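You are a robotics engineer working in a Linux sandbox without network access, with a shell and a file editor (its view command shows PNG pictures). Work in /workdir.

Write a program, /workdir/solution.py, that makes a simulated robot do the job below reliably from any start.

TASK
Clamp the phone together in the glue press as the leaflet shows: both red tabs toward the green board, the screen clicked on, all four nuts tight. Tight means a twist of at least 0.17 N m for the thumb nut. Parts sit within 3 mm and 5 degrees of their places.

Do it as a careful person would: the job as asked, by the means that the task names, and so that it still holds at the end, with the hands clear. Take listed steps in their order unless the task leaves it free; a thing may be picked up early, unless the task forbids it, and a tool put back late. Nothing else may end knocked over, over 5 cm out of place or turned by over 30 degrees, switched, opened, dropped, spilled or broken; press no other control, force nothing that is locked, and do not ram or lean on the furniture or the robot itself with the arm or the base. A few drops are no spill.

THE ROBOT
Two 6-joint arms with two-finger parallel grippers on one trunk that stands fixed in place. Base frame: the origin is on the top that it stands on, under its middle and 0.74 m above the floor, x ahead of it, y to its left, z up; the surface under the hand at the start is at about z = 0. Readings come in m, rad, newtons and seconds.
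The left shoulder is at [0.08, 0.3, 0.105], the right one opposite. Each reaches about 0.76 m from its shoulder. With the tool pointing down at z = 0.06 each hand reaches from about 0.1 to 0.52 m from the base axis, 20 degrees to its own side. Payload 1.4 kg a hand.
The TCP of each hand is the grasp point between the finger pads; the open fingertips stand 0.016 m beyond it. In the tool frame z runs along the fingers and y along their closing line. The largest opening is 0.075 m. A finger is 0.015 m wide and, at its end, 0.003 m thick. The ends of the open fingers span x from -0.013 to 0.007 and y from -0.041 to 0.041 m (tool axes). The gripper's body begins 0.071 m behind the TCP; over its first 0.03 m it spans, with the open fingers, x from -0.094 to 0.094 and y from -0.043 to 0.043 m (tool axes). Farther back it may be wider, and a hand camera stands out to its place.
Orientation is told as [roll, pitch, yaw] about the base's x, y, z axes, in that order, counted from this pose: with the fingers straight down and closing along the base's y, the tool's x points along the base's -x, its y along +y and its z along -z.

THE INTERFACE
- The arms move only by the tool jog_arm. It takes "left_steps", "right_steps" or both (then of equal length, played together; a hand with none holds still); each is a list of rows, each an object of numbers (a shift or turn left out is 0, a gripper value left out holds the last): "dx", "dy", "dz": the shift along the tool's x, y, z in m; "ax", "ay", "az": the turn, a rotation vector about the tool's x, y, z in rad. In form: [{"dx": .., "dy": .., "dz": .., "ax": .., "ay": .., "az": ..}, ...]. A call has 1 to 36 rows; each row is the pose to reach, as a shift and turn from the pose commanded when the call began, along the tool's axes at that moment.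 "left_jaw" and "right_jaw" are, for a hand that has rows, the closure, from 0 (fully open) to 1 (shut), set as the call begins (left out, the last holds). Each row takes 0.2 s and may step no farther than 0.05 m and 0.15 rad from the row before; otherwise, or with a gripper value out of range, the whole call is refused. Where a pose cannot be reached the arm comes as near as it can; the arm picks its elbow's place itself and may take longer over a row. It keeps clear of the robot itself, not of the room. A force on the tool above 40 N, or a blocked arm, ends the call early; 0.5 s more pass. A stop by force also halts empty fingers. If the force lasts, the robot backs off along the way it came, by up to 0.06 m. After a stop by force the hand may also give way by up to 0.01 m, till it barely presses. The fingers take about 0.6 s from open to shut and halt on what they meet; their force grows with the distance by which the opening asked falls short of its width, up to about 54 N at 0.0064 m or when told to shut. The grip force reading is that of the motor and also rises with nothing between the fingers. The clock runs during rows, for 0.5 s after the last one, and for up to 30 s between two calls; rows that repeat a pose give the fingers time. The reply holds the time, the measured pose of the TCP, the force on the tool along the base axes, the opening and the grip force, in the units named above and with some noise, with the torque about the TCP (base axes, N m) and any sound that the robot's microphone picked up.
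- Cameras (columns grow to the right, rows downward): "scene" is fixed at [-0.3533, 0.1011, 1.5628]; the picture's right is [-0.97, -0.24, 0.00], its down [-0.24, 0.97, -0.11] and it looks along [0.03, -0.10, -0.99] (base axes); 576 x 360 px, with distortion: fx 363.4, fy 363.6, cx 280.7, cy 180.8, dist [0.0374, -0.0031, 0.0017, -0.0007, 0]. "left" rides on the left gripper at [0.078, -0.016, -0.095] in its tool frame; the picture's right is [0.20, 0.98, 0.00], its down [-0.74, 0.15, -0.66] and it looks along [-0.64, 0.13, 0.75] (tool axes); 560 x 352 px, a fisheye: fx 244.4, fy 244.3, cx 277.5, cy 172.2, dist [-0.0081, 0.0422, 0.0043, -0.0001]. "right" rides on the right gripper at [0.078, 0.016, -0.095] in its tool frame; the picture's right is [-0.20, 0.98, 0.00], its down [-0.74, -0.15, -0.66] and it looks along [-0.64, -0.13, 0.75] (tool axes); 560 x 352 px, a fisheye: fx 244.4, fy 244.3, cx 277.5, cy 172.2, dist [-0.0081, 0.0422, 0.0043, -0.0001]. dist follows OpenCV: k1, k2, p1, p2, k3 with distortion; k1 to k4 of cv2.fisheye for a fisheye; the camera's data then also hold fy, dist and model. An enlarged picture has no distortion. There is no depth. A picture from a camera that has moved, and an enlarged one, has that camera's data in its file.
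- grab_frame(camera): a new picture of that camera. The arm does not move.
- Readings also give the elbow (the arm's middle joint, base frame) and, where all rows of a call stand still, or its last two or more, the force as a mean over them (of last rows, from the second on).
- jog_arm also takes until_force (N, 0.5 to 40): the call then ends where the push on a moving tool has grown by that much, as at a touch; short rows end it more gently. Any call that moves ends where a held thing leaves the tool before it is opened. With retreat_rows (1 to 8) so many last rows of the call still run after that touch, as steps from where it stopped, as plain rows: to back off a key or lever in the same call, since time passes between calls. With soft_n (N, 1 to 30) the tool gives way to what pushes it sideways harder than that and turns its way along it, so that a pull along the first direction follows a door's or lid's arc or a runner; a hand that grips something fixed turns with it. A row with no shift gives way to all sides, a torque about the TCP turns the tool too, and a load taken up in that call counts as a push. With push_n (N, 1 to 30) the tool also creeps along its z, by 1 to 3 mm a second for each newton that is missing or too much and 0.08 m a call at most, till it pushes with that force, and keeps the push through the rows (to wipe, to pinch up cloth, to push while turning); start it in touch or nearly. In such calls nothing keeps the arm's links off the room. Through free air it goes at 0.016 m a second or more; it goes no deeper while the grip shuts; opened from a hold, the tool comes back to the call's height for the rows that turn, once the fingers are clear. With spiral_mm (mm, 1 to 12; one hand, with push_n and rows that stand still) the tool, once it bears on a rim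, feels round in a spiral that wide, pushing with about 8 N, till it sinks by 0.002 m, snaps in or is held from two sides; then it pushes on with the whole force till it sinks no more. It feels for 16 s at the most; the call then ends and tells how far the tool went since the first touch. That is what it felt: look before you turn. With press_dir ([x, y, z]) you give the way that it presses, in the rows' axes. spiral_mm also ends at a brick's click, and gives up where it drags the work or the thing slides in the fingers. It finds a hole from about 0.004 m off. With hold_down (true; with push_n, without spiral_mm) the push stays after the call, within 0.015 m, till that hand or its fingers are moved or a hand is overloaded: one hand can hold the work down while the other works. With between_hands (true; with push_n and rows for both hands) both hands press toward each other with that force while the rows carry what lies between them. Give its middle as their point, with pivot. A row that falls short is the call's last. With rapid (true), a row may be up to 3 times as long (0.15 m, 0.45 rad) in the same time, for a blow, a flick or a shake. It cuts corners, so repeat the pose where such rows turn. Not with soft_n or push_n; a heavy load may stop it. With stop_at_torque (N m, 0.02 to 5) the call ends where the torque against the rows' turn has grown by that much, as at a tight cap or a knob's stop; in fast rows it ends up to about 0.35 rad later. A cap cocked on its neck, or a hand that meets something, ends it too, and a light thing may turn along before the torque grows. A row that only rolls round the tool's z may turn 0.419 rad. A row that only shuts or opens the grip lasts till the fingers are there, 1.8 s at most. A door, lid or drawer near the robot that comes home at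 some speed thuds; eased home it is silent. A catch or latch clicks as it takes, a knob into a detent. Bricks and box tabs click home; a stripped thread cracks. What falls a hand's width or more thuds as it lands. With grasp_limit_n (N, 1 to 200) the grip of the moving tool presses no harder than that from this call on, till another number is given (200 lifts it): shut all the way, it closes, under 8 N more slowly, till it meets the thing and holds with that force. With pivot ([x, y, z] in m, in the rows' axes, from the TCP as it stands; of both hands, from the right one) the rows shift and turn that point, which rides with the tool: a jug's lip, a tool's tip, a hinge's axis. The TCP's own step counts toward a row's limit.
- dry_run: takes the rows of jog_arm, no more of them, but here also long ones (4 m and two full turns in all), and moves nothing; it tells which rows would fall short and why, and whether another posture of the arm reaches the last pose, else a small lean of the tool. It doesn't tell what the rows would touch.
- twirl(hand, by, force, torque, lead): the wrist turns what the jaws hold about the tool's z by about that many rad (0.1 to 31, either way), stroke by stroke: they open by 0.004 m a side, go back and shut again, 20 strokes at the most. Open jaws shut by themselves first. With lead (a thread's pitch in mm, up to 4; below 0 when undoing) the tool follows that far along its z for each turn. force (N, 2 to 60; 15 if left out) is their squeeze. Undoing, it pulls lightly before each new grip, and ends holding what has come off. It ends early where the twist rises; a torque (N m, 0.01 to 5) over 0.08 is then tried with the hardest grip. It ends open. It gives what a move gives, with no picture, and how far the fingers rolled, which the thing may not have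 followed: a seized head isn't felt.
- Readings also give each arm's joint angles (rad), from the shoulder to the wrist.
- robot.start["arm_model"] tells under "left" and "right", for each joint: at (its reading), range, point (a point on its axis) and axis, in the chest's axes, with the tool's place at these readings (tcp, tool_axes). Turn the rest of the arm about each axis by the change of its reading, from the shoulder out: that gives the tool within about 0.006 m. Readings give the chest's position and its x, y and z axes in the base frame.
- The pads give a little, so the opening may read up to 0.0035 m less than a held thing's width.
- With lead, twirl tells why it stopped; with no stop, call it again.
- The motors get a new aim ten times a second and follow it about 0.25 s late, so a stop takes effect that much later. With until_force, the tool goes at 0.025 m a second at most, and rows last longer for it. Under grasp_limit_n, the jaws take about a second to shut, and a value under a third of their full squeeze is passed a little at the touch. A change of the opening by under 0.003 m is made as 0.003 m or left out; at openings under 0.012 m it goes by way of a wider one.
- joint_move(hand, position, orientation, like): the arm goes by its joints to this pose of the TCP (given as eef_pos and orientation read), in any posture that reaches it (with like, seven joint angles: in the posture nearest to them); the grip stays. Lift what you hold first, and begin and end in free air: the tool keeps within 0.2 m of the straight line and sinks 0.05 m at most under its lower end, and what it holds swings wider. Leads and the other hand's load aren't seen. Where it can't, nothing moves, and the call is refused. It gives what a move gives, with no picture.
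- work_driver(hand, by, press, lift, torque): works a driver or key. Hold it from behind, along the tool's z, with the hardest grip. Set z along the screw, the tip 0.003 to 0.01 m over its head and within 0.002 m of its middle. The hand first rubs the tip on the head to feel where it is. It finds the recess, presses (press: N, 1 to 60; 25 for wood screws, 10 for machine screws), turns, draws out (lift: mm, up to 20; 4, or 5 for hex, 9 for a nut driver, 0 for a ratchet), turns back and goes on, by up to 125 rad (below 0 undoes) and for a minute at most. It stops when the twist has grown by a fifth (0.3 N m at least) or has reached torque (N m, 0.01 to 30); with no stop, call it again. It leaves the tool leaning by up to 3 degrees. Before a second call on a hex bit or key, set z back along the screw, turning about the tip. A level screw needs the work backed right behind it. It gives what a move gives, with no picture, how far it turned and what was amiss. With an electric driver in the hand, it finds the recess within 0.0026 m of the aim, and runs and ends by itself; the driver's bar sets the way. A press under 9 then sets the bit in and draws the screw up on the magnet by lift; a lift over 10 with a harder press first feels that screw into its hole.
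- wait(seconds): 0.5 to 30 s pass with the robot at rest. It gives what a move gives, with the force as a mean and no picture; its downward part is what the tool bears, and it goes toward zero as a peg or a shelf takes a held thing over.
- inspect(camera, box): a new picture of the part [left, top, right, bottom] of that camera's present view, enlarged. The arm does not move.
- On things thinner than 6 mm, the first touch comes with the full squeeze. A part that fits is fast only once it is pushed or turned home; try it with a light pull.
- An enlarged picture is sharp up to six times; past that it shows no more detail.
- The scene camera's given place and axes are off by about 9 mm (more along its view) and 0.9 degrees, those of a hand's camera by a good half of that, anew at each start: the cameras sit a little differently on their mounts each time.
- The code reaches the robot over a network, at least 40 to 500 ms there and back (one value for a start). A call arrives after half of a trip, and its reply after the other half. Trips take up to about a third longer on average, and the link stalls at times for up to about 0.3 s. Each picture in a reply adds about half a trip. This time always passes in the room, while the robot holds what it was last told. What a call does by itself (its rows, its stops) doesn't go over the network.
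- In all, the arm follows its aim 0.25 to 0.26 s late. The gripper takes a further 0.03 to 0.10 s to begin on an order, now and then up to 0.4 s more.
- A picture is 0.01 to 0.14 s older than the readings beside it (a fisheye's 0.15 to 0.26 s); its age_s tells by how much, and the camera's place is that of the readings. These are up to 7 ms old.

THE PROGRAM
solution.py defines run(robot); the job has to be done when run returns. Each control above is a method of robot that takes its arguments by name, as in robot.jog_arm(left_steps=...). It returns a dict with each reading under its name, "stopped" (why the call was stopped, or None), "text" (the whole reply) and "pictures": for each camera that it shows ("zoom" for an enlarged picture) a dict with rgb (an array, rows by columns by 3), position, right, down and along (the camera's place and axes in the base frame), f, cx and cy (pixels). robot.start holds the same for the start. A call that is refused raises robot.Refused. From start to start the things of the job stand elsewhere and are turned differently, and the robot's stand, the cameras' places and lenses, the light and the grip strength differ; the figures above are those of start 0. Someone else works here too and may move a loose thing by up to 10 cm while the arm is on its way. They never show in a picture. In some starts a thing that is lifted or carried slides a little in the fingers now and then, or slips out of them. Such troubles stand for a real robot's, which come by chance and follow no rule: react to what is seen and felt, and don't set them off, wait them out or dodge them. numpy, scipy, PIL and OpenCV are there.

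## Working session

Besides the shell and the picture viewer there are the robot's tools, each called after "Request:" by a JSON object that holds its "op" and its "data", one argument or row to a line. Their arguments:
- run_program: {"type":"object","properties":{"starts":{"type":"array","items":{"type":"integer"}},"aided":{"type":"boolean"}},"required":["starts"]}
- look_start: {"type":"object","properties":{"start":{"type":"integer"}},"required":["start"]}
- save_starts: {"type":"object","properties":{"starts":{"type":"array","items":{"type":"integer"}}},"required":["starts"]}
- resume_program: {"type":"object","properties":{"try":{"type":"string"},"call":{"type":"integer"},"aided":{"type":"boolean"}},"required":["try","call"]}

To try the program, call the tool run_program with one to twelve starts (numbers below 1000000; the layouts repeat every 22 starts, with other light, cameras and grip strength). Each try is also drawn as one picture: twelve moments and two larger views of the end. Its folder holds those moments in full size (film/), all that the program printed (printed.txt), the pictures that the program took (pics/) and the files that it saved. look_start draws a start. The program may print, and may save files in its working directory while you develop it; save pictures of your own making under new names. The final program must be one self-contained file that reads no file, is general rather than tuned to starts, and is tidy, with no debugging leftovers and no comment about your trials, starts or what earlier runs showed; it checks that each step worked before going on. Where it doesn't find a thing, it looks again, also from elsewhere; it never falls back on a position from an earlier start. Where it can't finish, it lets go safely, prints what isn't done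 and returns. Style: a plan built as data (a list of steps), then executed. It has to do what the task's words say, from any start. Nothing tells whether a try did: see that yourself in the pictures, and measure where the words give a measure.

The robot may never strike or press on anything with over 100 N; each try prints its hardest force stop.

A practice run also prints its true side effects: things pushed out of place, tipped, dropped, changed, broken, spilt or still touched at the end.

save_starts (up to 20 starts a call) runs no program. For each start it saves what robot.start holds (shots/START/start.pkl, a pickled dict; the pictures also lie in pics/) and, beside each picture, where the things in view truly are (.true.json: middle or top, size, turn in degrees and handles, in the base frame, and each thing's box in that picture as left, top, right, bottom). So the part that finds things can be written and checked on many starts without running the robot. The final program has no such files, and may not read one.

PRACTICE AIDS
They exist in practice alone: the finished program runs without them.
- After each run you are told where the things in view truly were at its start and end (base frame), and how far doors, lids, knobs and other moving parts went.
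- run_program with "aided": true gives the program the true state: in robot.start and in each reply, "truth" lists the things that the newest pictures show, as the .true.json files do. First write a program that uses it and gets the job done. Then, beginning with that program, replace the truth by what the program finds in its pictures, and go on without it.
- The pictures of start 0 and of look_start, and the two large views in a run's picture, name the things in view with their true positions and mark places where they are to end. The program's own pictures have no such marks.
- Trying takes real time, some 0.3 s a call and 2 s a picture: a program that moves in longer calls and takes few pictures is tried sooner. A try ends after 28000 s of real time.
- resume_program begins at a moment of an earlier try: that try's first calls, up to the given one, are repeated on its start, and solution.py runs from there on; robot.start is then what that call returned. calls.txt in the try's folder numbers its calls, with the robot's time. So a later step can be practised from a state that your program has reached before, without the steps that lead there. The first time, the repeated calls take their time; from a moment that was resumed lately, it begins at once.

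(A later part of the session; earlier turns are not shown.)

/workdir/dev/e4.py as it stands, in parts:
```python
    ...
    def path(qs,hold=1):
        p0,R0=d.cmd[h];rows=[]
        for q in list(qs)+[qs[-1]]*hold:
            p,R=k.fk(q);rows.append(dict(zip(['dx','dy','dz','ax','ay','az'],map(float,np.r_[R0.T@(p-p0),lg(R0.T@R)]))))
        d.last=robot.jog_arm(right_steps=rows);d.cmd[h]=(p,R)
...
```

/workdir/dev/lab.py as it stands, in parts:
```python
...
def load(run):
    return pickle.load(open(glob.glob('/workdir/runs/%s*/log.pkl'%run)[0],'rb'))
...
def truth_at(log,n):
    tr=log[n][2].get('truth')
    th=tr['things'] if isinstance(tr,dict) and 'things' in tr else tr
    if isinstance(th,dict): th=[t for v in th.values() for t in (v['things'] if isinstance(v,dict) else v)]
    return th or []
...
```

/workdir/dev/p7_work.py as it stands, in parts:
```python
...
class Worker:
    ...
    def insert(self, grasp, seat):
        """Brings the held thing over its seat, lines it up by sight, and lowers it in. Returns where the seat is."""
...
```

```bash
cd /workdir; python - <<'E'
import sys; sys.path.insert(0,'/workdir/dev'); from lab import *
for run in ('020_start2','020_start8','020_start15'):
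    log=load(run); last={}
    for n,e in enumerate(log):
        if isinstance(e[2],str): continue
        for t in truth_at(log,n):
            if t['name'] in('slim battery','replacement screen','press pad','pressure plate','open phone body') or t['name']=='clamp bar' and t['centre'][2]>.04:
                k=(t['foot_top_z'],t['centre'][2])
                if t['foot_top_z'][0]>.018 and t['foot_top_z'][0]<.045 and t['tilt']==0 and abs(t['centre'][0]-.265)<.004 and last.get(t['name'])!=k: last[t['name']]=k; print(run,n,t['name'],*k)
E
```

```text
020_start2 87 open phone body [0.043, 0.05] 0.046
020_start2 88 open phone body [0.042, 0.049] 0.045
020_start2 89 open phone body [0.041, 0.048] 0.045
020_start2 90 open phone body [0.033, 0.04] 0.036
020_start2 91 open phone body [0.02, 0.027] 0.023
020_start2 112 slim battery [0.032, 0.036] 0.034
020_start2 118 slim battery [0.022, 0.026] 0.024
020_start2 133 replacement screen [0.044, 0.047] 0.046
020_start2 136 replacement screen [0.041, 0.044] 0.042
020_start2 139 replacement screen [0.035, 0.037] 0.036
020_start2 140 replacement screen [0.03, 0.033] 0.031
020_start2 141 replacement screen [0.028, 0.03] 0.029
020_start2 149 slim battery [0.021, 0.026] 0.024
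020_start2 150 open phone body [0.02, 0.026] 0.023
020_start2 151 open phone body [0.02, 0.027] 0.023
020_start2 152 open phone body [0.02, 0.026] 0.023
020_start2 152 replacement screen [0.026, 0.029] 0.028
020_start2 153 replacement screen [0.027, 0.029] 0.028
020_start2 154 open phone body [0.02, 0.027] 0.023
020_start2 154 slim battery [0.022, 0.026] 0.024
020_start2 174 press pad [0.029, 0.037] 0.033
020_start2 192 pressure plate [0.042, 0.068] 0.055
020_start2 193 pressure plate [0.042, 0.069] 0.056
020_start2 195 pressure plate [0.037, 0.063] 0.05
020_start2 227 slim battery [0.021, 0.026] 0.024
020_start2 227 press pad [0.028, 0.037] 0.033
020_start2 227 pressure plate [0.036, 0.063] 0.05
020_start2 228 slim battery [0.022, 0.026] 0.024
020_start2 228 press pad [0.029, 0.037] 0.033
020_start2 236 pressure plate [0.037, 0.063] 0.05
020_start2 260 clamp bar [0.043, 0.053] 0.048
020_start2 281 clamp bar [0.044, 0.054] 0.049
020_start2 281 clamp bar [0.043, 0.053] 0.048
020_start2 543 slim battery [0.021, 0.026] 0.024
020_start2 544 clamp bar [0.042, 0.053] 0.048
020_start2 545 clamp bar [0.043, 0.053] 0.048
020_start2 545 clamp bar [0.042, 0.053] 0.048
020_start2 546 clamp bar [0.043, 0.053] 0.048
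020_start2 546 clamp bar [0.042, 0.053] 0.048
020_start2 548 replacement screen [0.026, 0.029] 0.028
020_start2 554 replacement screen [0.026, 0.029] 0.027
020_start2 555 press pad [0.028, 0.037] 0.033
020_start2 555 replacement screen [0.026, 0.029] 0.028
020_start2 556 pressure plate [0.036, 0.063] 0.05
020_start2 557 press pad [0.029, 0.037] 0.033
020_start2 557 clamp bar [0.043, 0.053] 0.048
020_start2 557 clamp bar [0.042, 0.053] 0.048
020_start2 558 press pad [0.028, 0.037] 0.033
020_start2 558 clamp bar [0.043, 0.054] 0.048
020_start2 558 clamp bar [0.042, 0.053] 0.048
020_start2 559 press pad [0.029, 0.037] 0.033
020_start2 559 clamp bar [0.043, 0.053] 0.048
020_start2 559 clamp bar [0.042, 0.053] 0.048
020_start2 560 clamp bar [0.043, 0.053] 0.048
020_start2 560 clamp bar [0.042, 0.053] 0.048
020_start2 561 clamp bar [0.043, 0.053] 0.048
020_start2 561 clamp bar [0.042, 0.053] 0.048
020_start2 562 clamp bar [0.043, 0.053] 0.048
020_start2 562 clamp bar [0.042, 0.053] 0.048
020_start2 563 clamp bar [0.043, 0.053] 0.048
020_start2 563 clamp bar [0.042, 0.053] 0.048
020_start2 564 clamp bar [0.043, 0.053] 0.048
020_start2 564 clamp bar [0.042, 0.053] 0.048
020_start2 565 clamp bar [0.043, 0.053] 0.048
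020_start2 565 clamp bar [0.042, 0.053] 0.048
020_start2 566 clamp bar [0.043, 0.053] 0.048
020_start2 566 clamp bar [0.042, 0.053] 0.048
020_start2 567 clamp bar [0.043, 0.053] 0.048
020_start2 567 clamp bar [0.042, 0.053] 0.048
020_start2 568 clamp bar [0.043, 0.053] 0.048
020_start2 568 clamp bar [0.042, 0.053] 0.048
020_start2 569 clamp bar [0.043, 0.053] 0.048
020_start2 569 clamp bar [0.042, 0.053] 0.048
020_start2 570 clamp bar [0.043, 0.053] 0.048
020_start2 570 clamp bar [0.042, 0.053] 0.048
020_start2 571 clamp bar [0.043, 0.053] 0.048
020_start2 571 clamp bar [0.042, 0.053] 0.048
020_start2 572 clamp bar [0.043, 0.053] 0.048
020_start2 572 clamp bar [0.042, 0.053] 0.048
020_start2 573 clamp bar [0.043, 0.053] 0.048
020_start2 573 clamp bar [0.042, 0.053] 0.048
020_start2 574 clamp bar [0.043, 0.053] 0.048
020_start2 574 clamp bar [0.042, 0.053] 0.048
020_start2 575 clamp bar [0.043, 0.053] 0.048
020_start2 575 clamp bar [0.042, 0.053] 0.048
020_start2 576 clamp bar [0.043, 0.053] 0.048
020_start2 576 clamp bar [0.042, 0.053] 0.048
020_start2 577 clamp bar [0.043, 0.053] 0.048
020_start2 577 clamp bar [0.042, 0.053] 0.048
020_start2 578 clamp bar [0.043, 0.053] 0.048
020_start2 578 clamp bar [0.042, 0.053] 0.048
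020_start2 579 clamp bar [0.043, 0.053] 0.048
020_start2 579 clamp bar [0.042, 0.053] 0.048
020_start2 580 clamp bar [0.043, 0.053] 0.048
020_start2 580 clamp bar [0.042, 0.053] 0.048
020_start2 581 clamp bar [0.043, 0.053] 0.048
020_start2 581 clamp bar [0.042, 0.053] 0.048
020_start2 582 clamp bar [0.043, 0.053] 0.048
020_start2 582 clamp bar [0.042, 0.053] 0.048
020_start2 583 clamp bar [0.043, 0.053] 0.048
020_start2 583 clamp bar [0.042, 0.053] 0.048
020_start2 584 clamp bar [0.043, 0.053] 0.048
020_start2 584 clamp bar [0.042, 0.053] 0.048
020_start2 585 press pad [0.028, 0.037] 0.033
020_start2 585 clamp bar [0.043, 0.053] 0.048
020_start2 585 clamp bar [0.042, 0.053] 0.048
020_start2 586 press pad [0.029, 0.037] 0.033
020_start2 586 clamp bar [0.043, 0.053] 0.048
020_start2 586 clamp bar [0.042, 0.053] 0.048
020_start2 587 clamp bar [0.043, 0.053] 0.048
020_start2 587 clamp bar [0.042, 0.053] 0.048
020_start2 588 press pad [0.028, 0.037] 0.033
020_start2 588 clamp bar [0.042, 0.053] 0.047
020_start2 588 clamp bar [0.042, 0.053] 0.048
020_start2 589 press pad [0.029, 0.037] 0.033
020_start2 589 clamp bar [0.043, 0.053] 0.048
020_start2 589 clamp bar [0.042, 0.053] 0.048
020_start2 590 clamp bar [0.043, 0.053] 0.048
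020_start2 590 clamp bar [0.042, 0.053] 0.048
020_start2 591 clamp bar [0.043, 0.053] 0.048
020_start2 591 clamp bar [0.042, 0.053] 0.048
020_start2 592 clamp bar [0.043, 0.053] 0.048
020_start2 592 clamp bar [0.042, 0.053] 0.048
020_start2 593 clamp bar [0.043, 0.053] 0.048
020_start2 593 clamp bar [0.042, 0.053] 0.048
020_start2 594 press pad [0.028, 0.037] 0.033
020_start2 594 clamp bar [0.043, 0.053] 0.048
020_start2 594 clamp bar [0.042, 0.053] 0.048
020_start2 595 press pad [0.029, 0.037] 0.033
020_start2 595 clamp bar [0.043, 0.053] 0.048
020_start2 595 clamp bar [0.042, 0.053] 0.048
020_start2 596 clamp bar [0.043, 0.053] 0.048
020_start2 596 clamp bar [0.042, 0.053] 0.048
020_start2 597 clamp bar [0.043, 0.053] 0.048
020_start2 597 clamp bar [0.042, 0.053] 0.048
020_start2 598 clamp bar [0.043, 0.053] 0.048
020_start2 598 clamp bar [0.042, 0.053] 0.048
020_start2 599 clamp bar [0.043, 0.053] 0.048
020_start2 599 clamp bar [0.042, 0.053] 0.048
020_start2 600 clamp bar [0.043, 0.053] 0.048
020_start2 600 clamp bar [0.042, 0.053] 0.048
020_start2 601 clamp bar [0.043, 0.053] 0.048
020_start2 601 clamp bar [0.042, 0.053] 0.048
020_start2 602 clamp bar [0.043, 0.053] 0.048
020_start2 602 clamp bar [0.042, 0.053] 0.048
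020_start2 603 clamp bar [0.043, 0.053] 0.048
020_start2 603 clamp bar [0.042, 0.053] 0.048
020_start2 604 clamp bar [0.043, 0.053] 0.048
020_start2 604 clamp bar [0.042, 0.053] 0.048
020_start2 605 clamp bar [0.043, 0.053] 0.048
020_start2 605 clamp bar [0.042, 0.053] 0.048
020_start2 606 clamp bar [0.043, 0.053] 0.048
020_start2 606 clamp bar [0.042, 0.053] 0.048
020_start2 607 clamp bar [0.043, 0.053] 0.048
020_start2 607 clamp bar [0.042, 0.053] 0.048
020_start2 608 clamp bar [0.043, 0.053] 0.048
020_start2 608 clamp bar [0.042, 0.053] 0.048
020_start2 609 press pad [0.028, 0.037] 0.033
020_start2 609 clamp bar [0.043, 0.053] 0.048
020_start2 609 clamp bar [0.042, 0.053] 0.048
020_start2 610 press pad [0.029, 0.037] 0.033
020_start2 610 clamp bar [0.043, 0.053] 0.048
020_start2 610 clamp bar [0.042, 0.053] 0.048
020_start2 611 press pad [0.028, 0.037] 0.033
020_start2 611 clamp bar [0.043, 0.053] 0.048
020_start2 611 clamp bar [0.042, 0.053] 0.048
020_start2 612 clamp bar [0.043, 0.053] 0.048
020_start2 612 clamp bar [0.042, 0.053] 0.048
020_start2 613 clamp bar [0.043, 0.053] 0.048
020_start2 613 clamp bar [0.042, 0.053] 0.048
020_start2 616 open phone body [0.02, 0.026] 0.023
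020_start2 617 press pad [0.029, 0.037] 0.033
020_start2 629 clamp bar [0.043, 0.053] 0.048
020_start2 629 clamp bar [0.042, 0.053] 0.048
020_start2 630 clamp bar [0.043, 0.053] 0.048
020_start2 630 clamp bar [0.042, 0.053] 0.048
020_start2 631 clamp bar [0.043, 0.053] 0.048
020_start2 631 clamp bar [0.042, 0.053] 0.048
020_start2 632 clamp bar [0.043, 0.053] 0.048
020_start2 632 clamp bar [0.042, 0.053] 0.048
020_start2 633 clamp bar [0.043, 0.053] 0.048
020_start2 633 clamp bar [0.042, 0.053] 0.048
020_start2 634 clamp bar [0.043, 0.053] 0.048
020_start2 634 clamp bar [0.042, 0.053] 0.048
020_start2 635 clamp bar [0.043, 0.053] 0.048
020_start2 635 clamp bar [0.042, 0.053] 0.048
020_start2 636 open phone body [0.02, 0.027] 0.023
020_start2 638 pressure plate [0.037, 0.063] 0.05
020_start2 639 pressure plate [0.036, 0.063] 0.05
020_start2 647 pressure plate [0.037, 0.063] 0.05
020_start2 648 slim battery [0.022, 0.026] 0.024
020_start2 648 press pad [0.028, 0.037] 0.032
020_start2 648 pressure plate [0.036, 0.063] 0.049
020_start2 648 clamp bar [0.042, 0.052] 0.047
020_start2 648 clamp bar [0.042, 0.053] 0.047
020_start2 648 replacement screen [0.026, 0.029] 0.027
020_start2 649 slim battery [0.021, 0.026] 0.024
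020_start2 649 press pad [0.029, 0.037] 0.033
020_start2 649 pressure plate [0.037, 0.063] 0.05
020_start2 649 clamp bar [0.042, 0.053] 0.048
020_start2 649 replacement screen [0.026, 0.029] 0.028
020_start2 650 open phone body [0.02, 0.026] 0.023
020_start2 650 pressure plate [0.036, 0.063] 0.05
020_start2 650 clamp bar [0.043, 0.053] 0.048
020_start2 650 clamp bar [0.042, 0.053] 0.048
020_start2 651 clamp bar [0.043, 0.053] 0.048
020_start2 651 clamp bar [0.042, 0.053] 0.048
020_start2 652 clamp bar [0.043, 0.053] 0.048
020_start2 652 clamp bar [0.042, 0.053] 0.048
020_start2 653 clamp bar [0.043, 0.053] 0.048
020_start2 653 clamp bar [0.042, 0.053] 0.048
020_start2 654 clamp bar [0.043, 0.053] 0.048
020_start2 654 clamp bar [0.042, 0.053] 0.048
020_start2 655 clamp bar [0.043, 0.053] 0.048
020_start2 655 clamp bar [0.042, 0.053] 0.048
020_start2 656 clamp bar [0.043, 0.053] 0.048
020_start2 656 clamp bar [0.042, 0.053] 0.048
020_start2 657 clamp bar [0.043, 0.053] 0.048
020_start2 657 clamp bar [0.042, 0.053] 0.048
020_start2 658 clamp bar [0.043, 0.053] 0.048
020_start2 658 clamp bar [0.042, 0.053] 0.047
020_start2 659 clamp bar [0.043, 0.053] 0.048
020_start2 659 clamp bar [0.042, 0.053] 0.047
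020_start2 660 clamp bar [0.043, 0.053] 0.048
020_start2 660 clamp bar [0.042, 0.053] 0.047
020_start2 661 clamp bar [0.043, 0.053] 0.048
020_start2 661 clamp bar [0.042, 0.053] 0.047
020_start2 662 clamp bar [0.043, 0.053] 0.048
020_start2 662 clamp bar [0.042, 0.053] 0.047
020_start2 663 clamp bar [0.043, 0.053] 0.048
020_start2 663 clamp bar [0.042, 0.053] 0.047
020_start2 664 clamp bar [0.043, 0.053] 0.048
020_start2 664 clamp bar [0.042, 0.053] 0.047
020_start2 665 clamp bar [0.043, 0.053] 0.048
020_start2 665 clamp bar [0.042, 0.053] 0.047
020_start2 666 clamp bar [0.043, 0.053] 0.048
020_start2 666 clamp bar [0.042, 0.053] 0.047
020_start2 667 clamp bar [0.043, 0.053] 0.048
020_start2 667 clamp bar [0.042, 0.053] 0.047
020_start2 668 clamp bar [0.043, 0.053] 0.048
020_start2 668 clamp bar [0.042, 0.053] 0.047
020_start2 669 clamp bar [0.043, 0.053] 0.048
020_start2 669 clamp bar [0.042, 0.053] 0.047
020_start2 670 clamp bar [0.043, 0.053] 0.048
020_start2 670 clamp bar [0.042, 0.053] 0.047
020_start2 671 clamp bar [0.043, 0.053] 0.048
020_start2 671 clamp bar [0.042, 0.053] 0.047
020_start2 672 clamp bar [0.043, 0.053] 0.048
020_start2 672 clamp bar [0.042, 0.053] 0.047
020_start2 673 clamp bar [0.043, 0.053] 0.048
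020_start2 673 clamp bar [0.042, 0.053] 0.047
020_start2 674 clamp bar [0.043, 0.053] 0.048
020_start2 674 clamp bar [0.042, 0.053] 0.047
020_start2 675 clamp bar [0.043, 0.053] 0.048
020_start2 675 clamp bar [0.042, 0.053] 0.047
020_start2 676 clamp bar [0.043, 0.053] 0.048
020_start2 676 clamp bar [0.042, 0.053] 0.047
020_start2 677 clamp bar [0.043, 0.053] 0.048
020_start2 677 clamp bar [0.042, 0.053] 0.047
020_start2 678 clamp bar [0.043, 0.053] 0.048
020_start2 678 clamp bar [0.042, 0.053] 0.047
020_start2 679 clamp bar [0.043, 0.053] 0.048
020_start2 679 clamp bar [0.042, 0.053] 0.047
020_start2 680 clamp bar [0.043, 0.053] 0.048
020_start2 680 clamp bar [0.042, 0.053] 0.047
020_start2 681 clamp bar [0.043, 0.053] 0.048
020_start2 681 clamp bar [0.042, 0.053] 0.047
020_start2 682 clamp bar [0.043, 0.053] 0.048
020_start2 682 clamp bar [0.042, 0.053] 0.047
020_start2 683 clamp bar [0.043, 0.053] 0.048
020_start2 683 clamp bar [0.042, 0.053] 0.047
020_start2 684 clamp bar [0.043, 0.053] 0.048
020_start2 684 clamp bar [0.042, 0.053] 0.047
020_start2 685 clamp bar [0.043, 0.053] 0.048
020_start2 685 clamp bar [0.042, 0.053] 0.047
020_start2 686 clamp bar [0.043, 0.053] 0.048
020_start2 686 clamp bar [0.042, 0.053] 0.047
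020_start2 687 clamp bar [0.043, 0.053] 0.048
020_start2 687 clamp bar [0.042, 0.053] 0.047
020_start2 688 clamp bar [0.043, 0.053] 0.048
020_start2 688 clamp bar [0.042, 0.053] 0.047
020_start2 689 clamp bar [0.043, 0.053] 0.048
020_start2 689 clamp bar [0.042, 0.053] 0.047
020_start2 690 clamp bar [0.043, 0.053] 0.048
020_start2 690 clamp bar [0.042, 0.053] 0.047
020_start2 691 clamp bar [0.043, 0.053] 0.048
020_start2 691 clamp bar [0.042, 0.053] 0.047
020_start2 692 clamp bar [0.043, 0.053] 0.048
020_start2 692 clamp bar [0.042, 0.053] 0.047
020_start2 693 clamp bar [0.043, 0.053] 0.048
020_start2 693 clamp bar [0.042, 0.053] 0.047
020_start2 694 press pad [0.028, 0.037] 0.033
020_start2 694 clamp bar [0.043, 0.053] 0.048
020_start2 694 clamp bar [0.042, 0.053] 0.047
020_start2 695 clamp bar [0.043, 0.053] 0.048
020_start2 695 clamp bar [0.042, 0.053] 0.047
020_start2 696 clamp bar [0.043, 0.053] 0.048
020_start2 696 clamp bar [0.042, 0.053] 0.047
020_start2 697 clamp bar [0.043, 0.053] 0.048
020_start2 697 clamp bar [0.042, 0.053] 0.047
020_start2 698 clamp bar [0.043, 0.053] 0.048
020_start2 698 clamp bar [0.042, 0.053] 0.047
020_start2 699 clamp bar [0.043, 0.053] 0.048
020_start2 699 clamp bar [0.042, 0.053] 0.047
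020_start2 700 clamp bar [0.043, 0.053] 0.048
020_start2 700 clamp bar [0.042, 0.053] 0.047
020_start2 701 clamp bar [0.043, 0.053] 0.048
020_start2 701 clamp bar [0.042, 0.053] 0.047
020_start2 702 clamp bar [0.043, 0.053] 0.048
020_start2 702 clamp bar [0.042, 0.053] 0.047
020_start2 703 clamp bar [0.043, 0.053] 0.048
020_start2 703 clamp bar [0.042, 0.053] 0.047
020_start2 704 clamp bar [0.043, 0.053] 0.048
020_start2 704 clamp bar [0.042, 0.053] 0.047
020_start2 705 clamp bar [0.043, 0.053] 0.048
020_start2 705 clamp bar [0.042, 0.053] 0.047
020_start2 706 clamp bar [0.043, 0.053] 0.048
020_start2 706 clamp bar [0.042, 0.053] 0.047
020_start2 707 clamp bar [0.043, 0.053] 0.048
020_start2 707 clamp bar [0.042, 0.053] 0.047
020_start2 708 clamp bar [0.043, 0.053] 0.048
< truncated lines 322-750 >
....042, 0.053] 0.047
020_start8 975 pressure plate [0.036, 0.062] 0.049
020_start8 975 clamp bar [0.042, 0.053] 0.048
020_start8 975 clamp bar [0.042, 0.053] 0.047
020_start8 976 clamp bar [0.042, 0.053] 0.048
020_start8 976 clamp bar [0.042, 0.053] 0.047
020_start8 977 clamp bar [0.042, 0.053] 0.048
020_start8 977 clamp bar [0.042, 0.053] 0.047
020_start8 978 clamp bar [0.042, 0.053] 0.048
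020_start8 978 clamp bar [0.042, 0.053] 0.047
020_start8 979 press pad [0.028, 0.036] 0.032
020_start8 979 clamp bar [0.042, 0.053] 0.048
020_start8 979 clamp bar [0.042, 0.053] 0.047
020_start8 980 clamp bar [0.042, 0.053] 0.048
020_start8 980 clamp bar [0.042, 0.053] 0.047
020_start8 981 clamp bar [0.042, 0.053] 0.048
020_start8 981 clamp bar [0.042, 0.053] 0.047
020_start8 982 clamp bar [0.042, 0.053] 0.048
020_start8 982 clamp bar [0.042, 0.053] 0.047
020_start8 983 clamp bar [0.042, 0.053] 0.048
020_start8 983 clamp bar [0.042, 0.053] 0.047
020_start8 984 clamp bar [0.042, 0.053] 0.048
020_start8 984 clamp bar [0.042, 0.053] 0.047
020_start8 985 clamp bar [0.042, 0.053] 0.048
020_start8 985 clamp bar [0.042, 0.053] 0.047
020_start8 986 clamp bar [0.042, 0.053] 0.048
020_start8 986 clamp bar [0.042, 0.053] 0.047
020_start8 987 clamp bar [0.042, 0.053] 0.048
020_start8 987 clamp bar [0.042, 0.053] 0.047
020_start8 988 clamp bar [0.042, 0.053] 0.048
020_start8 988 clamp bar [0.042, 0.053] 0.047
020_start8 989 clamp bar [0.042, 0.053] 0.048
020_start8 989 clamp bar [0.042, 0.053] 0.047
020_start8 990 clamp bar [0.042, 0.053] 0.048
020_start8 990 clamp bar [0.042, 0.053] 0.047
020_start8 991 clamp bar [0.042, 0.053] 0.048
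020_start8 991 clamp bar [0.042, 0.053] 0.047
020_start8 992 clamp bar [0.042, 0.053] 0.048
020_start8 992 clamp bar [0.042, 0.053] 0.047
020_start8 993 clamp bar [0.042, 0.053] 0.048
020_start8 993 clamp bar [0.042, 0.053] 0.047
020_start8 994 clamp bar [0.042, 0.053] 0.048
020_start8 994 clamp bar [0.042, 0.053] 0.047
020_start8 995 clamp bar [0.042, 0.053] 0.048
020_start8 995 clamp bar [0.042, 0.053] 0.047
020_start8 996 clamp bar [0.042, 0.053] 0.048
020_start8 996 clamp bar [0.042, 0.053] 0.047
020_start8 997 clamp bar [0.042, 0.053] 0.048
020_start8 997 clamp bar [0.042, 0.053] 0.047
020_start8 998 clamp bar [0.042, 0.053] 0.048
020_start8 998 clamp bar [0.042, 0.053] 0.047
020_start8 999 clamp bar [0.042, 0.053] 0.048
020_start8 999 clamp bar [0.042, 0.053] 0.047
020_start8 1000 clamp bar [0.042, 0.053] 0.048
020_start8 1000 clamp bar [0.042, 0.052] 0.047
020_start8 1001 clamp bar [0.042, 0.053] 0.048
020_start8 1001 clamp bar [0.042, 0.052] 0.047
020_start8 1002 clamp bar [0.042, 0.053] 0.048
020_start8 1002 clamp bar [0.042, 0.052] 0.047
020_start8 1003 clamp bar [0.042, 0.053] 0.048
020_start8 1003 clamp bar [0.042, 0.052] 0.047
020_start8 1004 clamp bar [0.042, 0.053] 0.048
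020_start8 1004 clamp bar [0.042, 0.052] 0.047
020_start8 1005 clamp bar [0.042, 0.053] 0.048
020_start8 1005 clamp bar [0.042, 0.052] 0.047
020_start8 1006 clamp bar [0.042, 0.053] 0.048
020_start8 1006 clamp bar [0.042, 0.052] 0.047
020_start8 1007 clamp bar [0.042, 0.053] 0.048
020_start8 1007 clamp bar [0.042, 0.052] 0.047
020_start8 1008 clamp bar [0.042, 0.053] 0.048
020_start8 1008 clamp bar [0.042, 0.052] 0.047
020_start8 1009 clamp bar [0.042, 0.053] 0.048
020_start8 1009 clamp bar [0.042, 0.052] 0.047
020_start8 1010 clamp bar [0.042, 0.053] 0.048
020_start8 1010 clamp bar [0.042, 0.052] 0.047
020_start8 1011 clamp bar [0.042, 0.053] 0.048
020_start8 1011 clamp bar [0.042, 0.052] 0.047
020_start8 1012 clamp bar [0.042, 0.053] 0.048
020_start8 1012 clamp bar [0.042, 0.052] 0.047
020_start8 1013 clamp bar [0.042, 0.053] 0.048
020_start8 1013 clamp bar [0.042, 0.052] 0.047
020_start8 1014 clamp bar [0.042, 0.053] 0.048
020_start8 1014 clamp bar [0.042, 0.052] 0.047
020_start8 1015 clamp bar [0.042, 0.053] 0.047
020_start8 1015 clamp bar [0.042, 0.052] 0.047
020_start8 1016 clamp bar [0.042, 0.053] 0.047
020_start8 1016 clamp bar [0.042, 0.052] 0.047
020_start8 1017 clamp bar [0.042, 0.053] 0.047
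020_start8 1017 clamp bar [0.042, 0.052] 0.047
020_start8 1018 clamp bar [0.042, 0.053] 0.047
020_start8 1018 clamp bar [0.042, 0.052] 0.047
020_start8 1019 clamp bar [0.042, 0.053] 0.047
020_start8 1019 clamp bar [0.042, 0.052] 0.047
020_start8 1020 clamp bar [0.042, 0.053] 0.047
020_start8 1020 clamp bar [0.042, 0.052] 0.047
020_start8 1021 clamp bar [0.042, 0.053] 0.047
020_start8 1021 clamp bar [0.042, 0.052] 0.047
020_start8 1022 clamp bar [0.042, 0.053] 0.047
020_start8 1022 clamp bar [0.042, 0.052] 0.047
020_start8 1023 clamp bar [0.042, 0.053] 0.047
020_start8 1023 clamp bar [0.042, 0.052] 0.047
020_start8 1024 clamp bar [0.042, 0.053] 0.047
020_start8 1024 clamp bar [0.042, 0.052] 0.047
020_start8 1024 replacement screen [0.026, 0.028] 0.027
020_start8 1025 clamp bar [0.042, 0.053] 0.047
020_start8 1025 clamp bar [0.042, 0.052] 0.047
020_start8 1026 clamp bar [0.042, 0.053] 0.047
020_start8 1026 clamp bar [0.042, 0.052] 0.047
020_start8 1027 clamp bar [0.042, 0.053] 0.047
020_start8 1027 clamp bar [0.042, 0.052] 0.047
020_start8 1028 clamp bar [0.042, 0.053] 0.047
020_start8 1028 clamp bar [0.042, 0.052] 0.047
020_start8 1029 clamp bar [0.042, 0.053] 0.047
020_start8 1029 clamp bar [0.042, 0.052] 0.047
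020_start8 1030 clamp bar [0.042, 0.053] 0.047
020_start8 1030 clamp bar [0.042, 0.052] 0.047
020_start8 1031 clamp bar [0.042, 0.053] 0.047
020_start8 1031 clamp bar [0.042, 0.052] 0.047
020_start8 1032 clamp bar [0.042, 0.053] 0.047
020_start8 1032 clamp bar [0.042, 0.052] 0.047
020_start8 1033 clamp bar [0.042, 0.053] 0.047
020_start8 1033 clamp bar [0.042, 0.052] 0.047
020_start8 1034 clamp bar [0.042, 0.053] 0.047
020_start8 1034 clamp bar [0.042, 0.052] 0.047
020_start8 1035 clamp bar [0.042, 0.053] 0.047
020_start8 1035 clamp bar [0.042, 0.052] 0.047
020_start8 1036 clamp bar [0.042, 0.053] 0.047
020_start8 1036 clamp bar [0.042, 0.052] 0.047
020_start8 1037 clamp bar [0.042, 0.053] 0.047
020_start8 1037 clamp bar [0.042, 0.052] 0.047
020_start8 1038 clamp bar [0.042, 0.053] 0.047
020_start8 1038 clamp bar [0.042, 0.052] 0.047
020_start8 1039 clamp bar [0.042, 0.053] 0.047
020_start8 1039 clamp bar [0.042, 0.052] 0.047
020_start8 1039 replacement screen [0.026, 0.029] 0.027
020_start8 1040 clamp bar [0.042, 0.053] 0.047
020_start8 1040 clamp bar [0.042, 0.052] 0.047
020_start8 1041 clamp bar [0.042, 0.053] 0.047
020_start8 1041 clamp bar [0.042, 0.052] 0.047
020_start8 1042 clamp bar [0.042, 0.053] 0.047
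020_start8 1042 clamp bar [0.042, 0.052] 0.047
020_start8 1043 clamp bar [0.042, 0.053] 0.047
020_start8 1043 clamp bar [0.042, 0.052] 0.047
020_start8 1044 clamp bar [0.042, 0.053] 0.047
020_start8 1044 clamp bar [0.042, 0.052] 0.047
020_start8 1045 clamp bar [0.042, 0.053] 0.047
020_start8 1045 clamp bar [0.042, 0.052] 0.047
020_start8 1046 clamp bar [0.042, 0.053] 0.047
020_start8 1046 clamp bar [0.042, 0.052] 0.047
020_start8 1047 clamp bar [0.042, 0.053] 0.047
020_start8 1047 clamp bar [0.042, 0.052] 0.047
020_start8 1048 clamp bar [0.042, 0.053] 0.047
020_start8 1048 clamp bar [0.042, 0.052] 0.047
020_start8 1049 clamp bar [0.042, 0.053] 0.047
020_start8 1049 clamp bar [0.042, 0.052] 0.047
020_start8 1050 clamp bar [0.042, 0.053] 0.047
020_start8 1050 clamp bar [0.042, 0.052] 0.047
020_start8 1051 clamp bar [0.042, 0.053] 0.047
020_start8 1051 clamp bar [0.042, 0.052] 0.047
020_start8 1052 clamp bar [0.042, 0.053] 0.047
020_start8 1052 clamp bar [0.042, 0.052] 0.047
020_start8 1053 clamp bar [0.042, 0.053] 0.047
020_start8 1053 clamp bar [0.042, 0.052] 0.047
020_start8 1053 replacement screen [0.026, 0.028] 0.027
020_start8 1054 clamp bar [0.042, 0.053] 0.047
020_start8 1054 clamp bar [0.042, 0.052] 0.047
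020_start8 1055 clamp bar [0.042, 0.053] 0.047
020_start8 1055 clamp bar [0.042, 0.052] 0.047
020_start8 1056 clamp bar [0.042, 0.053] 0.047
020_start8 1056 clamp bar [0.042, 0.052] 0.047
020_start8 1057 clamp bar [0.042, 0.053] 0.047
020_start8 1057 clamp bar [0.042, 0.052] 0.047
020_start8 1058 clamp bar [0.042, 0.053] 0.047
020_start8 1058 clamp bar [0.042, 0.052] 0.047
020_start8 1059 clamp bar [0.042, 0.053] 0.047
020_start8 1059 clamp bar [0.042, 0.052] 0.047
020_start8 1060 clamp bar [0.042, 0.053] 0.047
020_start8 1060 clamp bar [0.042, 0.052] 0.047
020_start8 1061 clamp bar [0.042, 0.053] 0.047
020_start8 1061 clamp bar [0.042, 0.052] 0.047
020_start8 1062 clamp bar [0.042, 0.053] 0.047
020_start8 1062 clamp bar [0.042, 0.052] 0.047
020_start8 1063 clamp bar [0.042, 0.053] 0.047
020_start8 1063 clamp bar [0.042, 0.052] 0.047
020_start8 1064 clamp bar [0.042, 0.053] 0.047
020_start8 1064 clamp bar [0.042, 0.052] 0.047
020_start8 1065 clamp bar [0.042, 0.053] 0.047
020_start8 1065 clamp bar [0.042, 0.052] 0.047
020_start8 1066 clamp bar [0.042, 0.053] 0.047
020_start8 1066 clamp bar [0.042, 0.052] 0.047
020_start8 1067 clamp bar [0.042, 0.053] 0.047
020_start8 1067 clamp bar [0.042, 0.052] 0.047
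020_start8 1068 clamp bar [0.042, 0.053] 0.047
020_start8 1068 clamp bar [0.042, 0.052] 0.047
020_start8 1069 clamp bar [0.042, 0.053] 0.047
020_start8 1069 clamp bar [0.042, 0.052] 0.047
020_start8 1070 clamp bar [0.042, 0.053] 0.047
020_start8 1070 clamp bar [0.042, 0.052] 0.047
020_start8 1071 clamp bar [0.042, 0.053] 0.047
020_start8 1071 clamp bar [0.042, 0.052] 0.047
020_start8 1072 clamp bar [0.042, 0.053] 0.047
020_start8 1072 clamp bar [0.042, 0.052] 0.047
020_start8 1073 clamp bar [0.042, 0.053] 0.047
020_start8 1073 clamp bar [0.042, 0.052] 0.047
020_start8 1074 clamp bar [0.042, 0.053] 0.047
020_start8 1074 clamp bar [0.042, 0.052] 0.047
020_start8 1075 clamp bar [0.042, 0.053] 0.047
020_start8 1075 clamp bar [0.042, 0.052] 0.047
020_start8 1076 clamp bar [0.042, 0.053] 0.047
020_start8 1076 clamp bar [0.042, 0.052] 0.047
020_start8 1077 clamp bar [0.042, 0.053] 0.047
020_start8 1077 clamp bar [0.042, 0.052] 0.047
020_start8 1078 clamp bar [0.042, 0.053] 0.047
020_start8 1078 clamp bar [0.042, 0.052] 0.047
020_start8 1079 clamp bar [0.042, 0.053] 0.047
020_start8 1079 clamp bar [0.042, 0.052] 0.047
020_start8 1080 clamp bar [0.042, 0.053] 0.047
020_start8 1080 clamp bar [0.042, 0.052] 0.047
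020_start8 1081 clamp bar [0.042, 0.053] 0.047
020_start8 1081 clamp bar [0.042, 0.052] 0.047
020_start8 1082 clamp bar [0.042, 0.053] 0.047
020_start8 1082 clamp bar [0.042, 0.052] 0.047
020_start8 1082 replacement screen [0.026, 0.029] 0.027
020_start8 1083 clamp bar [0.042, 0.053] 0.047
020_start8 1083 clamp bar [0.042, 0.052] 0.047
020_start8 1084 clamp bar [0.042, 0.053] 0.047
020_start8 1084 clamp bar [0.042, 0.052] 0.047
020_start8 1085 press pad [0.028, 0.037] 0.032
020_start8 1085 clamp bar [0.042, 0.053] 0.047
020_start8 1085 clamp bar [0.042, 0.052] 0.047
020_start8 1086 clamp bar [0.042, 0.053] 0.047
020_start8 1086 clamp bar [0.042, 0.052] 0.047
020_start8 1087 clamp bar [0.042, 0.053] 0.047
020_start8 1087 clamp bar [0.042, 0.052] 0.047
020_start8 1088 clamp bar [0.042, 0.053] 0.047
020_start8 1088 clamp bar [0.042, 0.052] 0.047
020_start8 1089 clamp bar [0.042, 0.053] 0.047
020_start8 1089 clamp bar [0.042, 0.052] 0.047
020_start8 1090 clamp bar [0.042, 0.053] 0.047
020_start8 1090 clamp bar [0.042, 0.052] 0.047
020_start8 1091 clamp bar [0.042, 0.053] 0.047
020_start8 1091 clamp bar [0.042, 0.052] 0.047
020_start8 1092 clamp bar [0.042, 0.053] 0.047
020_start8 1092 clamp bar [0.042, 0.052] 0.047
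020_start8 1093 clamp bar [0.042, 0.053] 0.047
020_start8 1093 clamp bar [0.042, 0.052] 0.047
020_start8 1094 clamp bar [0.042, 0.053] 0.047
020_start8 1094 clamp bar [0.042, 0.052] 0.047
020_start8 1095 clamp bar [0.042, 0.053] 0.047
020_start8 1095 clamp bar [0.042, 0.052] 0.047
020_start8 1096 clamp bar [0.042, 0.053] 0.047
020_start8 1096 clamp bar [0.042, 0.052] 0.047
020_start8 1097 clamp bar [0.042, 0.053] 0.047
020_start8 1097 clamp bar [0.042, 0.052] 0.047
020_start8 1098 press pad [0.028, 0.036] 0.032
020_start8 1104 replacement screen [0.026, 0.028] 0.027
020_start15 114 open phone body [0.044, 0.051] 0.047
020_start15 115 open phone body [0.043, 0.05] 0.046
020_start15 117 open phone body [0.033, 0.04] 0.037
020_start15 118 open phone body [0.02, 0.027] 0.023
020_start15 164 replacement screen [0.043, 0.047] 0.045
020_start15 165 replacement screen [0.043, 0.046] 0.045
020_start15 167 replacement screen [0.042, 0.045] 0.043
020_start15 181 open phone body [0.02, 0.026] 0.023
020_start15 182 open phone body [0.02, 0.027] 0.023
020_start15 183 open phone body [0.02, 0.026] 0.023
020_start15 189 open phone body [0.02, 0.027] 0.023
020_start15 201 open phone body [0.02, 0.026] 0.023
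020_start15 209 open phone body [0.02, 0.027] 0.023
020_start15 221 open phone body [0.02, 0.026] 0.023
020_start15 222 open phone body [0.02, 0.027] 0.023
020_start15 223 open phone body [0.02, 0.026] 0.023
020_start15 224 open phone body [0.02, 0.027] 0.023
020_start15 225 open phone body [0.02, 0.026] 0.023
020_start15 229 open phone body [0.02, 0.027] 0.023
020_start15 240 open phone body [0.02, 0.026] 0.023
020_start15 241 open phone body [0.02, 0.027] 0.023
020_start15 242 open phone body [0.02, 0.026] 0.023
020_start15 243 open phone body [0.02, 0.027] 0.023
020_start15 244 open phone body [0.02, 0.026] 0.023
020_start15 248 open phone body [0.02, 0.027] 0.023
020_start15 259 open phone body [0.02, 0.026] 0.023
020_start15 260 open phone body [0.02, 0.027] 0.023
020_start15 261 open phone body [0.02, 0.026] 0.023
020_start15 267 open phone body [0.02, 0.027] 0.023
020_start15 278 slim battery [0.022, 0.026] 0.024
020_start15 278 replacement screen [0.028, 0.03] 0.029
020_start15 279 open phone body [0.02, 0.026] 0.023
020_start15 279 slim battery [0.021, 0.026] 0.024
020_start15 280 open phone body [0.02, 0.027] 0.023
020_start15 281 open phone body [0.02, 0.026] 0.023
020_start15 281 replacement screen [0.026, 0.029] 0.028
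020_start15 282 replacement screen [0.027, 0.029] 0.028
020_start15 283 open phone body [0.02, 0.027] 0.023
020_start15 283 slim battery [0.022, 0.026] 0.024
020_start15 336 slim battery [0.021, 0.026] 0.024
020_start15 338 slim battery [0.022, 0.026] 0.024
020_start15 338 press pad [0.029, 0.037] 0.033
020_start15 358 pressure plate [0.044, 0.07] 0.057
020_start15 359 pressure plate [0.041, 0.068] 0.054
020_start15 360 pressure plate [0.044, 0.071] 0.058
020_start15 362 pressure plate [0.037, 0.063] 0.05
020_start15 387 slim battery [0.021, 0.026] 0.024
020_start15 387 pressure plate [0.036, 0.063] 0.05
020_start15 387 clamp bar [0.042, 0.053] 0.048
020_start15 388 slim battery [0.022, 0.026] 0.024
020_start15 388 pressure plate [0.037, 0.063] 0.05
020_start15 388 clamp bar [0.043, 0.053] 0.048
020_start15 426 slim battery [0.021, 0.026] 0.024
020_start15 426 press pad [0.028, 0.037] 0.033
020_start15 426 pressure plate [0.036, 0.063] 0.05
020_start15 427 slim battery [0.022, 0.026] 0.024
020_start15 427 press pad [0.029, 0.037] 0.033
020_start15 427 pressure plate [0.037, 0.063] 0.05
```

```bash
cd /workdir; grep -h -i "fall short\|falls short\|in reach\|robot's body" runs/*/printed.txt | sed 's/^#[0-9]* //' | cut -c1-420 | sed 's/[0-9]\+/N/g' | sort | uniq -c | sort -rn | head -12; cat tmp/t28.py | head -30; cat tmp/t29.py | head -30
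```

```text
      5 jog_arm left hand out of reach, approached as far as the arm can: row N (row N: the arm would meet the robot's body; short by N.N m and N.N rad) 
      3 {'stopped': None, 'text': 'every row is in reach', 'every row is in reach': '', 'pictures': {}}
      2 {'stopped': None, 'text': "right hand would fall short: row N, N, N (row N: the arm would meet the robot's body; short by N.N m and N.N rad; no clear posture reaches the last pose from here)", 'right hand would fall short': "row N, N, N (row N: the arm would meet the robot's body; short by N.N m and N.N rad; no clear posture reaches the last pose from here)", 'pictures': {}}
      2 jog_arm right hand out of reach, approached as far as the arm can: row N (row N: the arm would meet the robot's body; short by N.N m and N.N rad) 
      2 jog_arm None right hand out of reach, approached as far as the arm can: row N (row N: the arm would meet the robot's body; short by N.N m and N.N rad)
      2 jog_arm None left hand out of reach, approached as far as the arm can: row N (row N: the arm would meet the robot's body; short by N.N m and N.N rad)
      1 {'stopped': None, 'text': 'right hand would fall short: row N, N (row N: joint N at its end (N is at the shoulder); short by N.N m and N.N rad; no clear posture reaches the last pose from here)', 'right hand would fall short': 'row N, N (row N: joint N at its end (N is at the shoulder); short by N.N m and N.N rad; no clear posture reaches the last pose from here)', 'truth': [{'name': 'end stop', 'centre': [N.N,
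      1 {'stopped': None, 'text': "right hand would fall short: row N, N, N, N, N, N, N, N, N, N, N, N, N, N, N, N, N, N (row N: the arm would meet the robot's body; short by N.N m and N.N rad; another posture of the arm reaches the last pose)", 'right hand would fall short': "row N, N, N, N, N, N, N, N, N, N, N, N, N, N, N, N, N, N (row N: the arm would meet the robot's body; short by N.N m a
      1 {'stopped': None, 'text': "right hand would fall short: row N, N, N, N, N, N, N, N, N, N, N, N, N, N, N (row N: the arm would meet the robot's body; short by N.N m and N.N rad; no clear posture reaches the last pose from here)", 'right hand would fall short': "row N, N, N, N, N, N, N, N, N, N, N, N, N, N, N (row N: the arm would meet the robot's body; short by N.N m and N.N rad; no c
      1 {'stopped': None, 'text': "right hand would fall short: row N, N, N (row N: the arm would meet the robot's body; short by N.N m and N.N rad; no clear posture reaches the last pose from here; it does with the tool turned by [N.N, N.N, N.N] rad about the base axes)", 'right hand would fall short': "row N, N, N (row N: the arm would meet the robot's body; short by N.N m and N.N rad; no clear posture re
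      1 None ["right hand out of reach, approached as far as the arm can: row N (row N: the arm would meet the robot's body; short by N.N m and N.N rad)"]
import sys; sys.path.insert(0,'/workdir/dev'); from lab import *; import lab
def gaps(b,arm,joints):
    other=b.other(arm)
    tool,points,_=arm.skeleton(joints)
    balls=np.vstack([points[3:],carry(tool,HAND_BALLS[:,:3])]); radii=np.r_[[0.075]*3,HAND_BALLS[:,3]]
    foot,shoulder,elbow=points[:3]
    return dict(mast=off_line(balls,*MAST)-radii-.043,foot=off_line(balls,foot*[1,1,0],foot)-radii-.058,upper=off_line(balls,shoulder,elbow)-radii-.05)
if __name__=='__main__':
  for run in ('020_start8','020_start15','020_start2','020_start19'):
    log=load(run)
    class R: start=lab._unpack(log[0][2]); Refused=ValueError
    b=Bench(R)
    for n,(name,kw,r,_) in enumerate(log):
        if isinstance(r,str) or 'would meet' not in r.get('text',''): continue
        h='left' if 'left_steps' in kw else 'right'; arm=b.arms[h=='right']; arm.read(r)
        print(run,n,h,r[h+'_eef_pos'],r[h+'_orientation'],'open',arm.opening,arm.joints.round(2),[l for l in r['text'].split('\n') if 'would meet' in l][0][-90:])
        for k,v in gaps(b,arm,arm.joints).items(): print('     ',k,(v*1e3).round())
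        print('      trunk',clearance(hand_model(round(arm.opening/MM)),arm.chain(arm.joints)[0],TRUNK,np.eye(4))*1e3)
import sys; sys.path.insert(0,'/workdir/tmp'); from t24 import *; from t28 import gaps
def state(run,n):
    log=load(run); R=lab.Logged(None,log,None); lab.ROBOT=R
    return lab.load_state(glob.glob('/workdir/runs/%s*/'%run)[0]+'ck_%03d.pkl'%n)
if __name__=='__main__':
    w,plan=state('020_start15',646); b=w.bench; seat=plan[0][2]; report(w,seat)
    th=b.loose(NUT)[0]; arm=b.arms[0]; out=[]
    for arm in b.arms:
      for cost,h,g in holds(NUT):
        q=arm.solve(th.pose@h)
        if q is None: continue
        ab=arm.solve(raised(th.pose@h,.035),q)
        if ab is None: continue
        out.append((round(min(b.room(arm,j) for j in (q,ab,b.aloft(arm,ab)))*1e3),arm.hand,round(cost,1),mm(gap(h,frame(axes=DOWN)))[3:],round(arm.spare(q),2),why(w,arm,th.pose@h,th,.0306)))
    for o in sorted(out,key=lambda o:-o[0])[:25]: print(o)
    for t in b.things: print(t.kind.name,t.done,mm(gap(t.pose,np.eye(4))).round())
```

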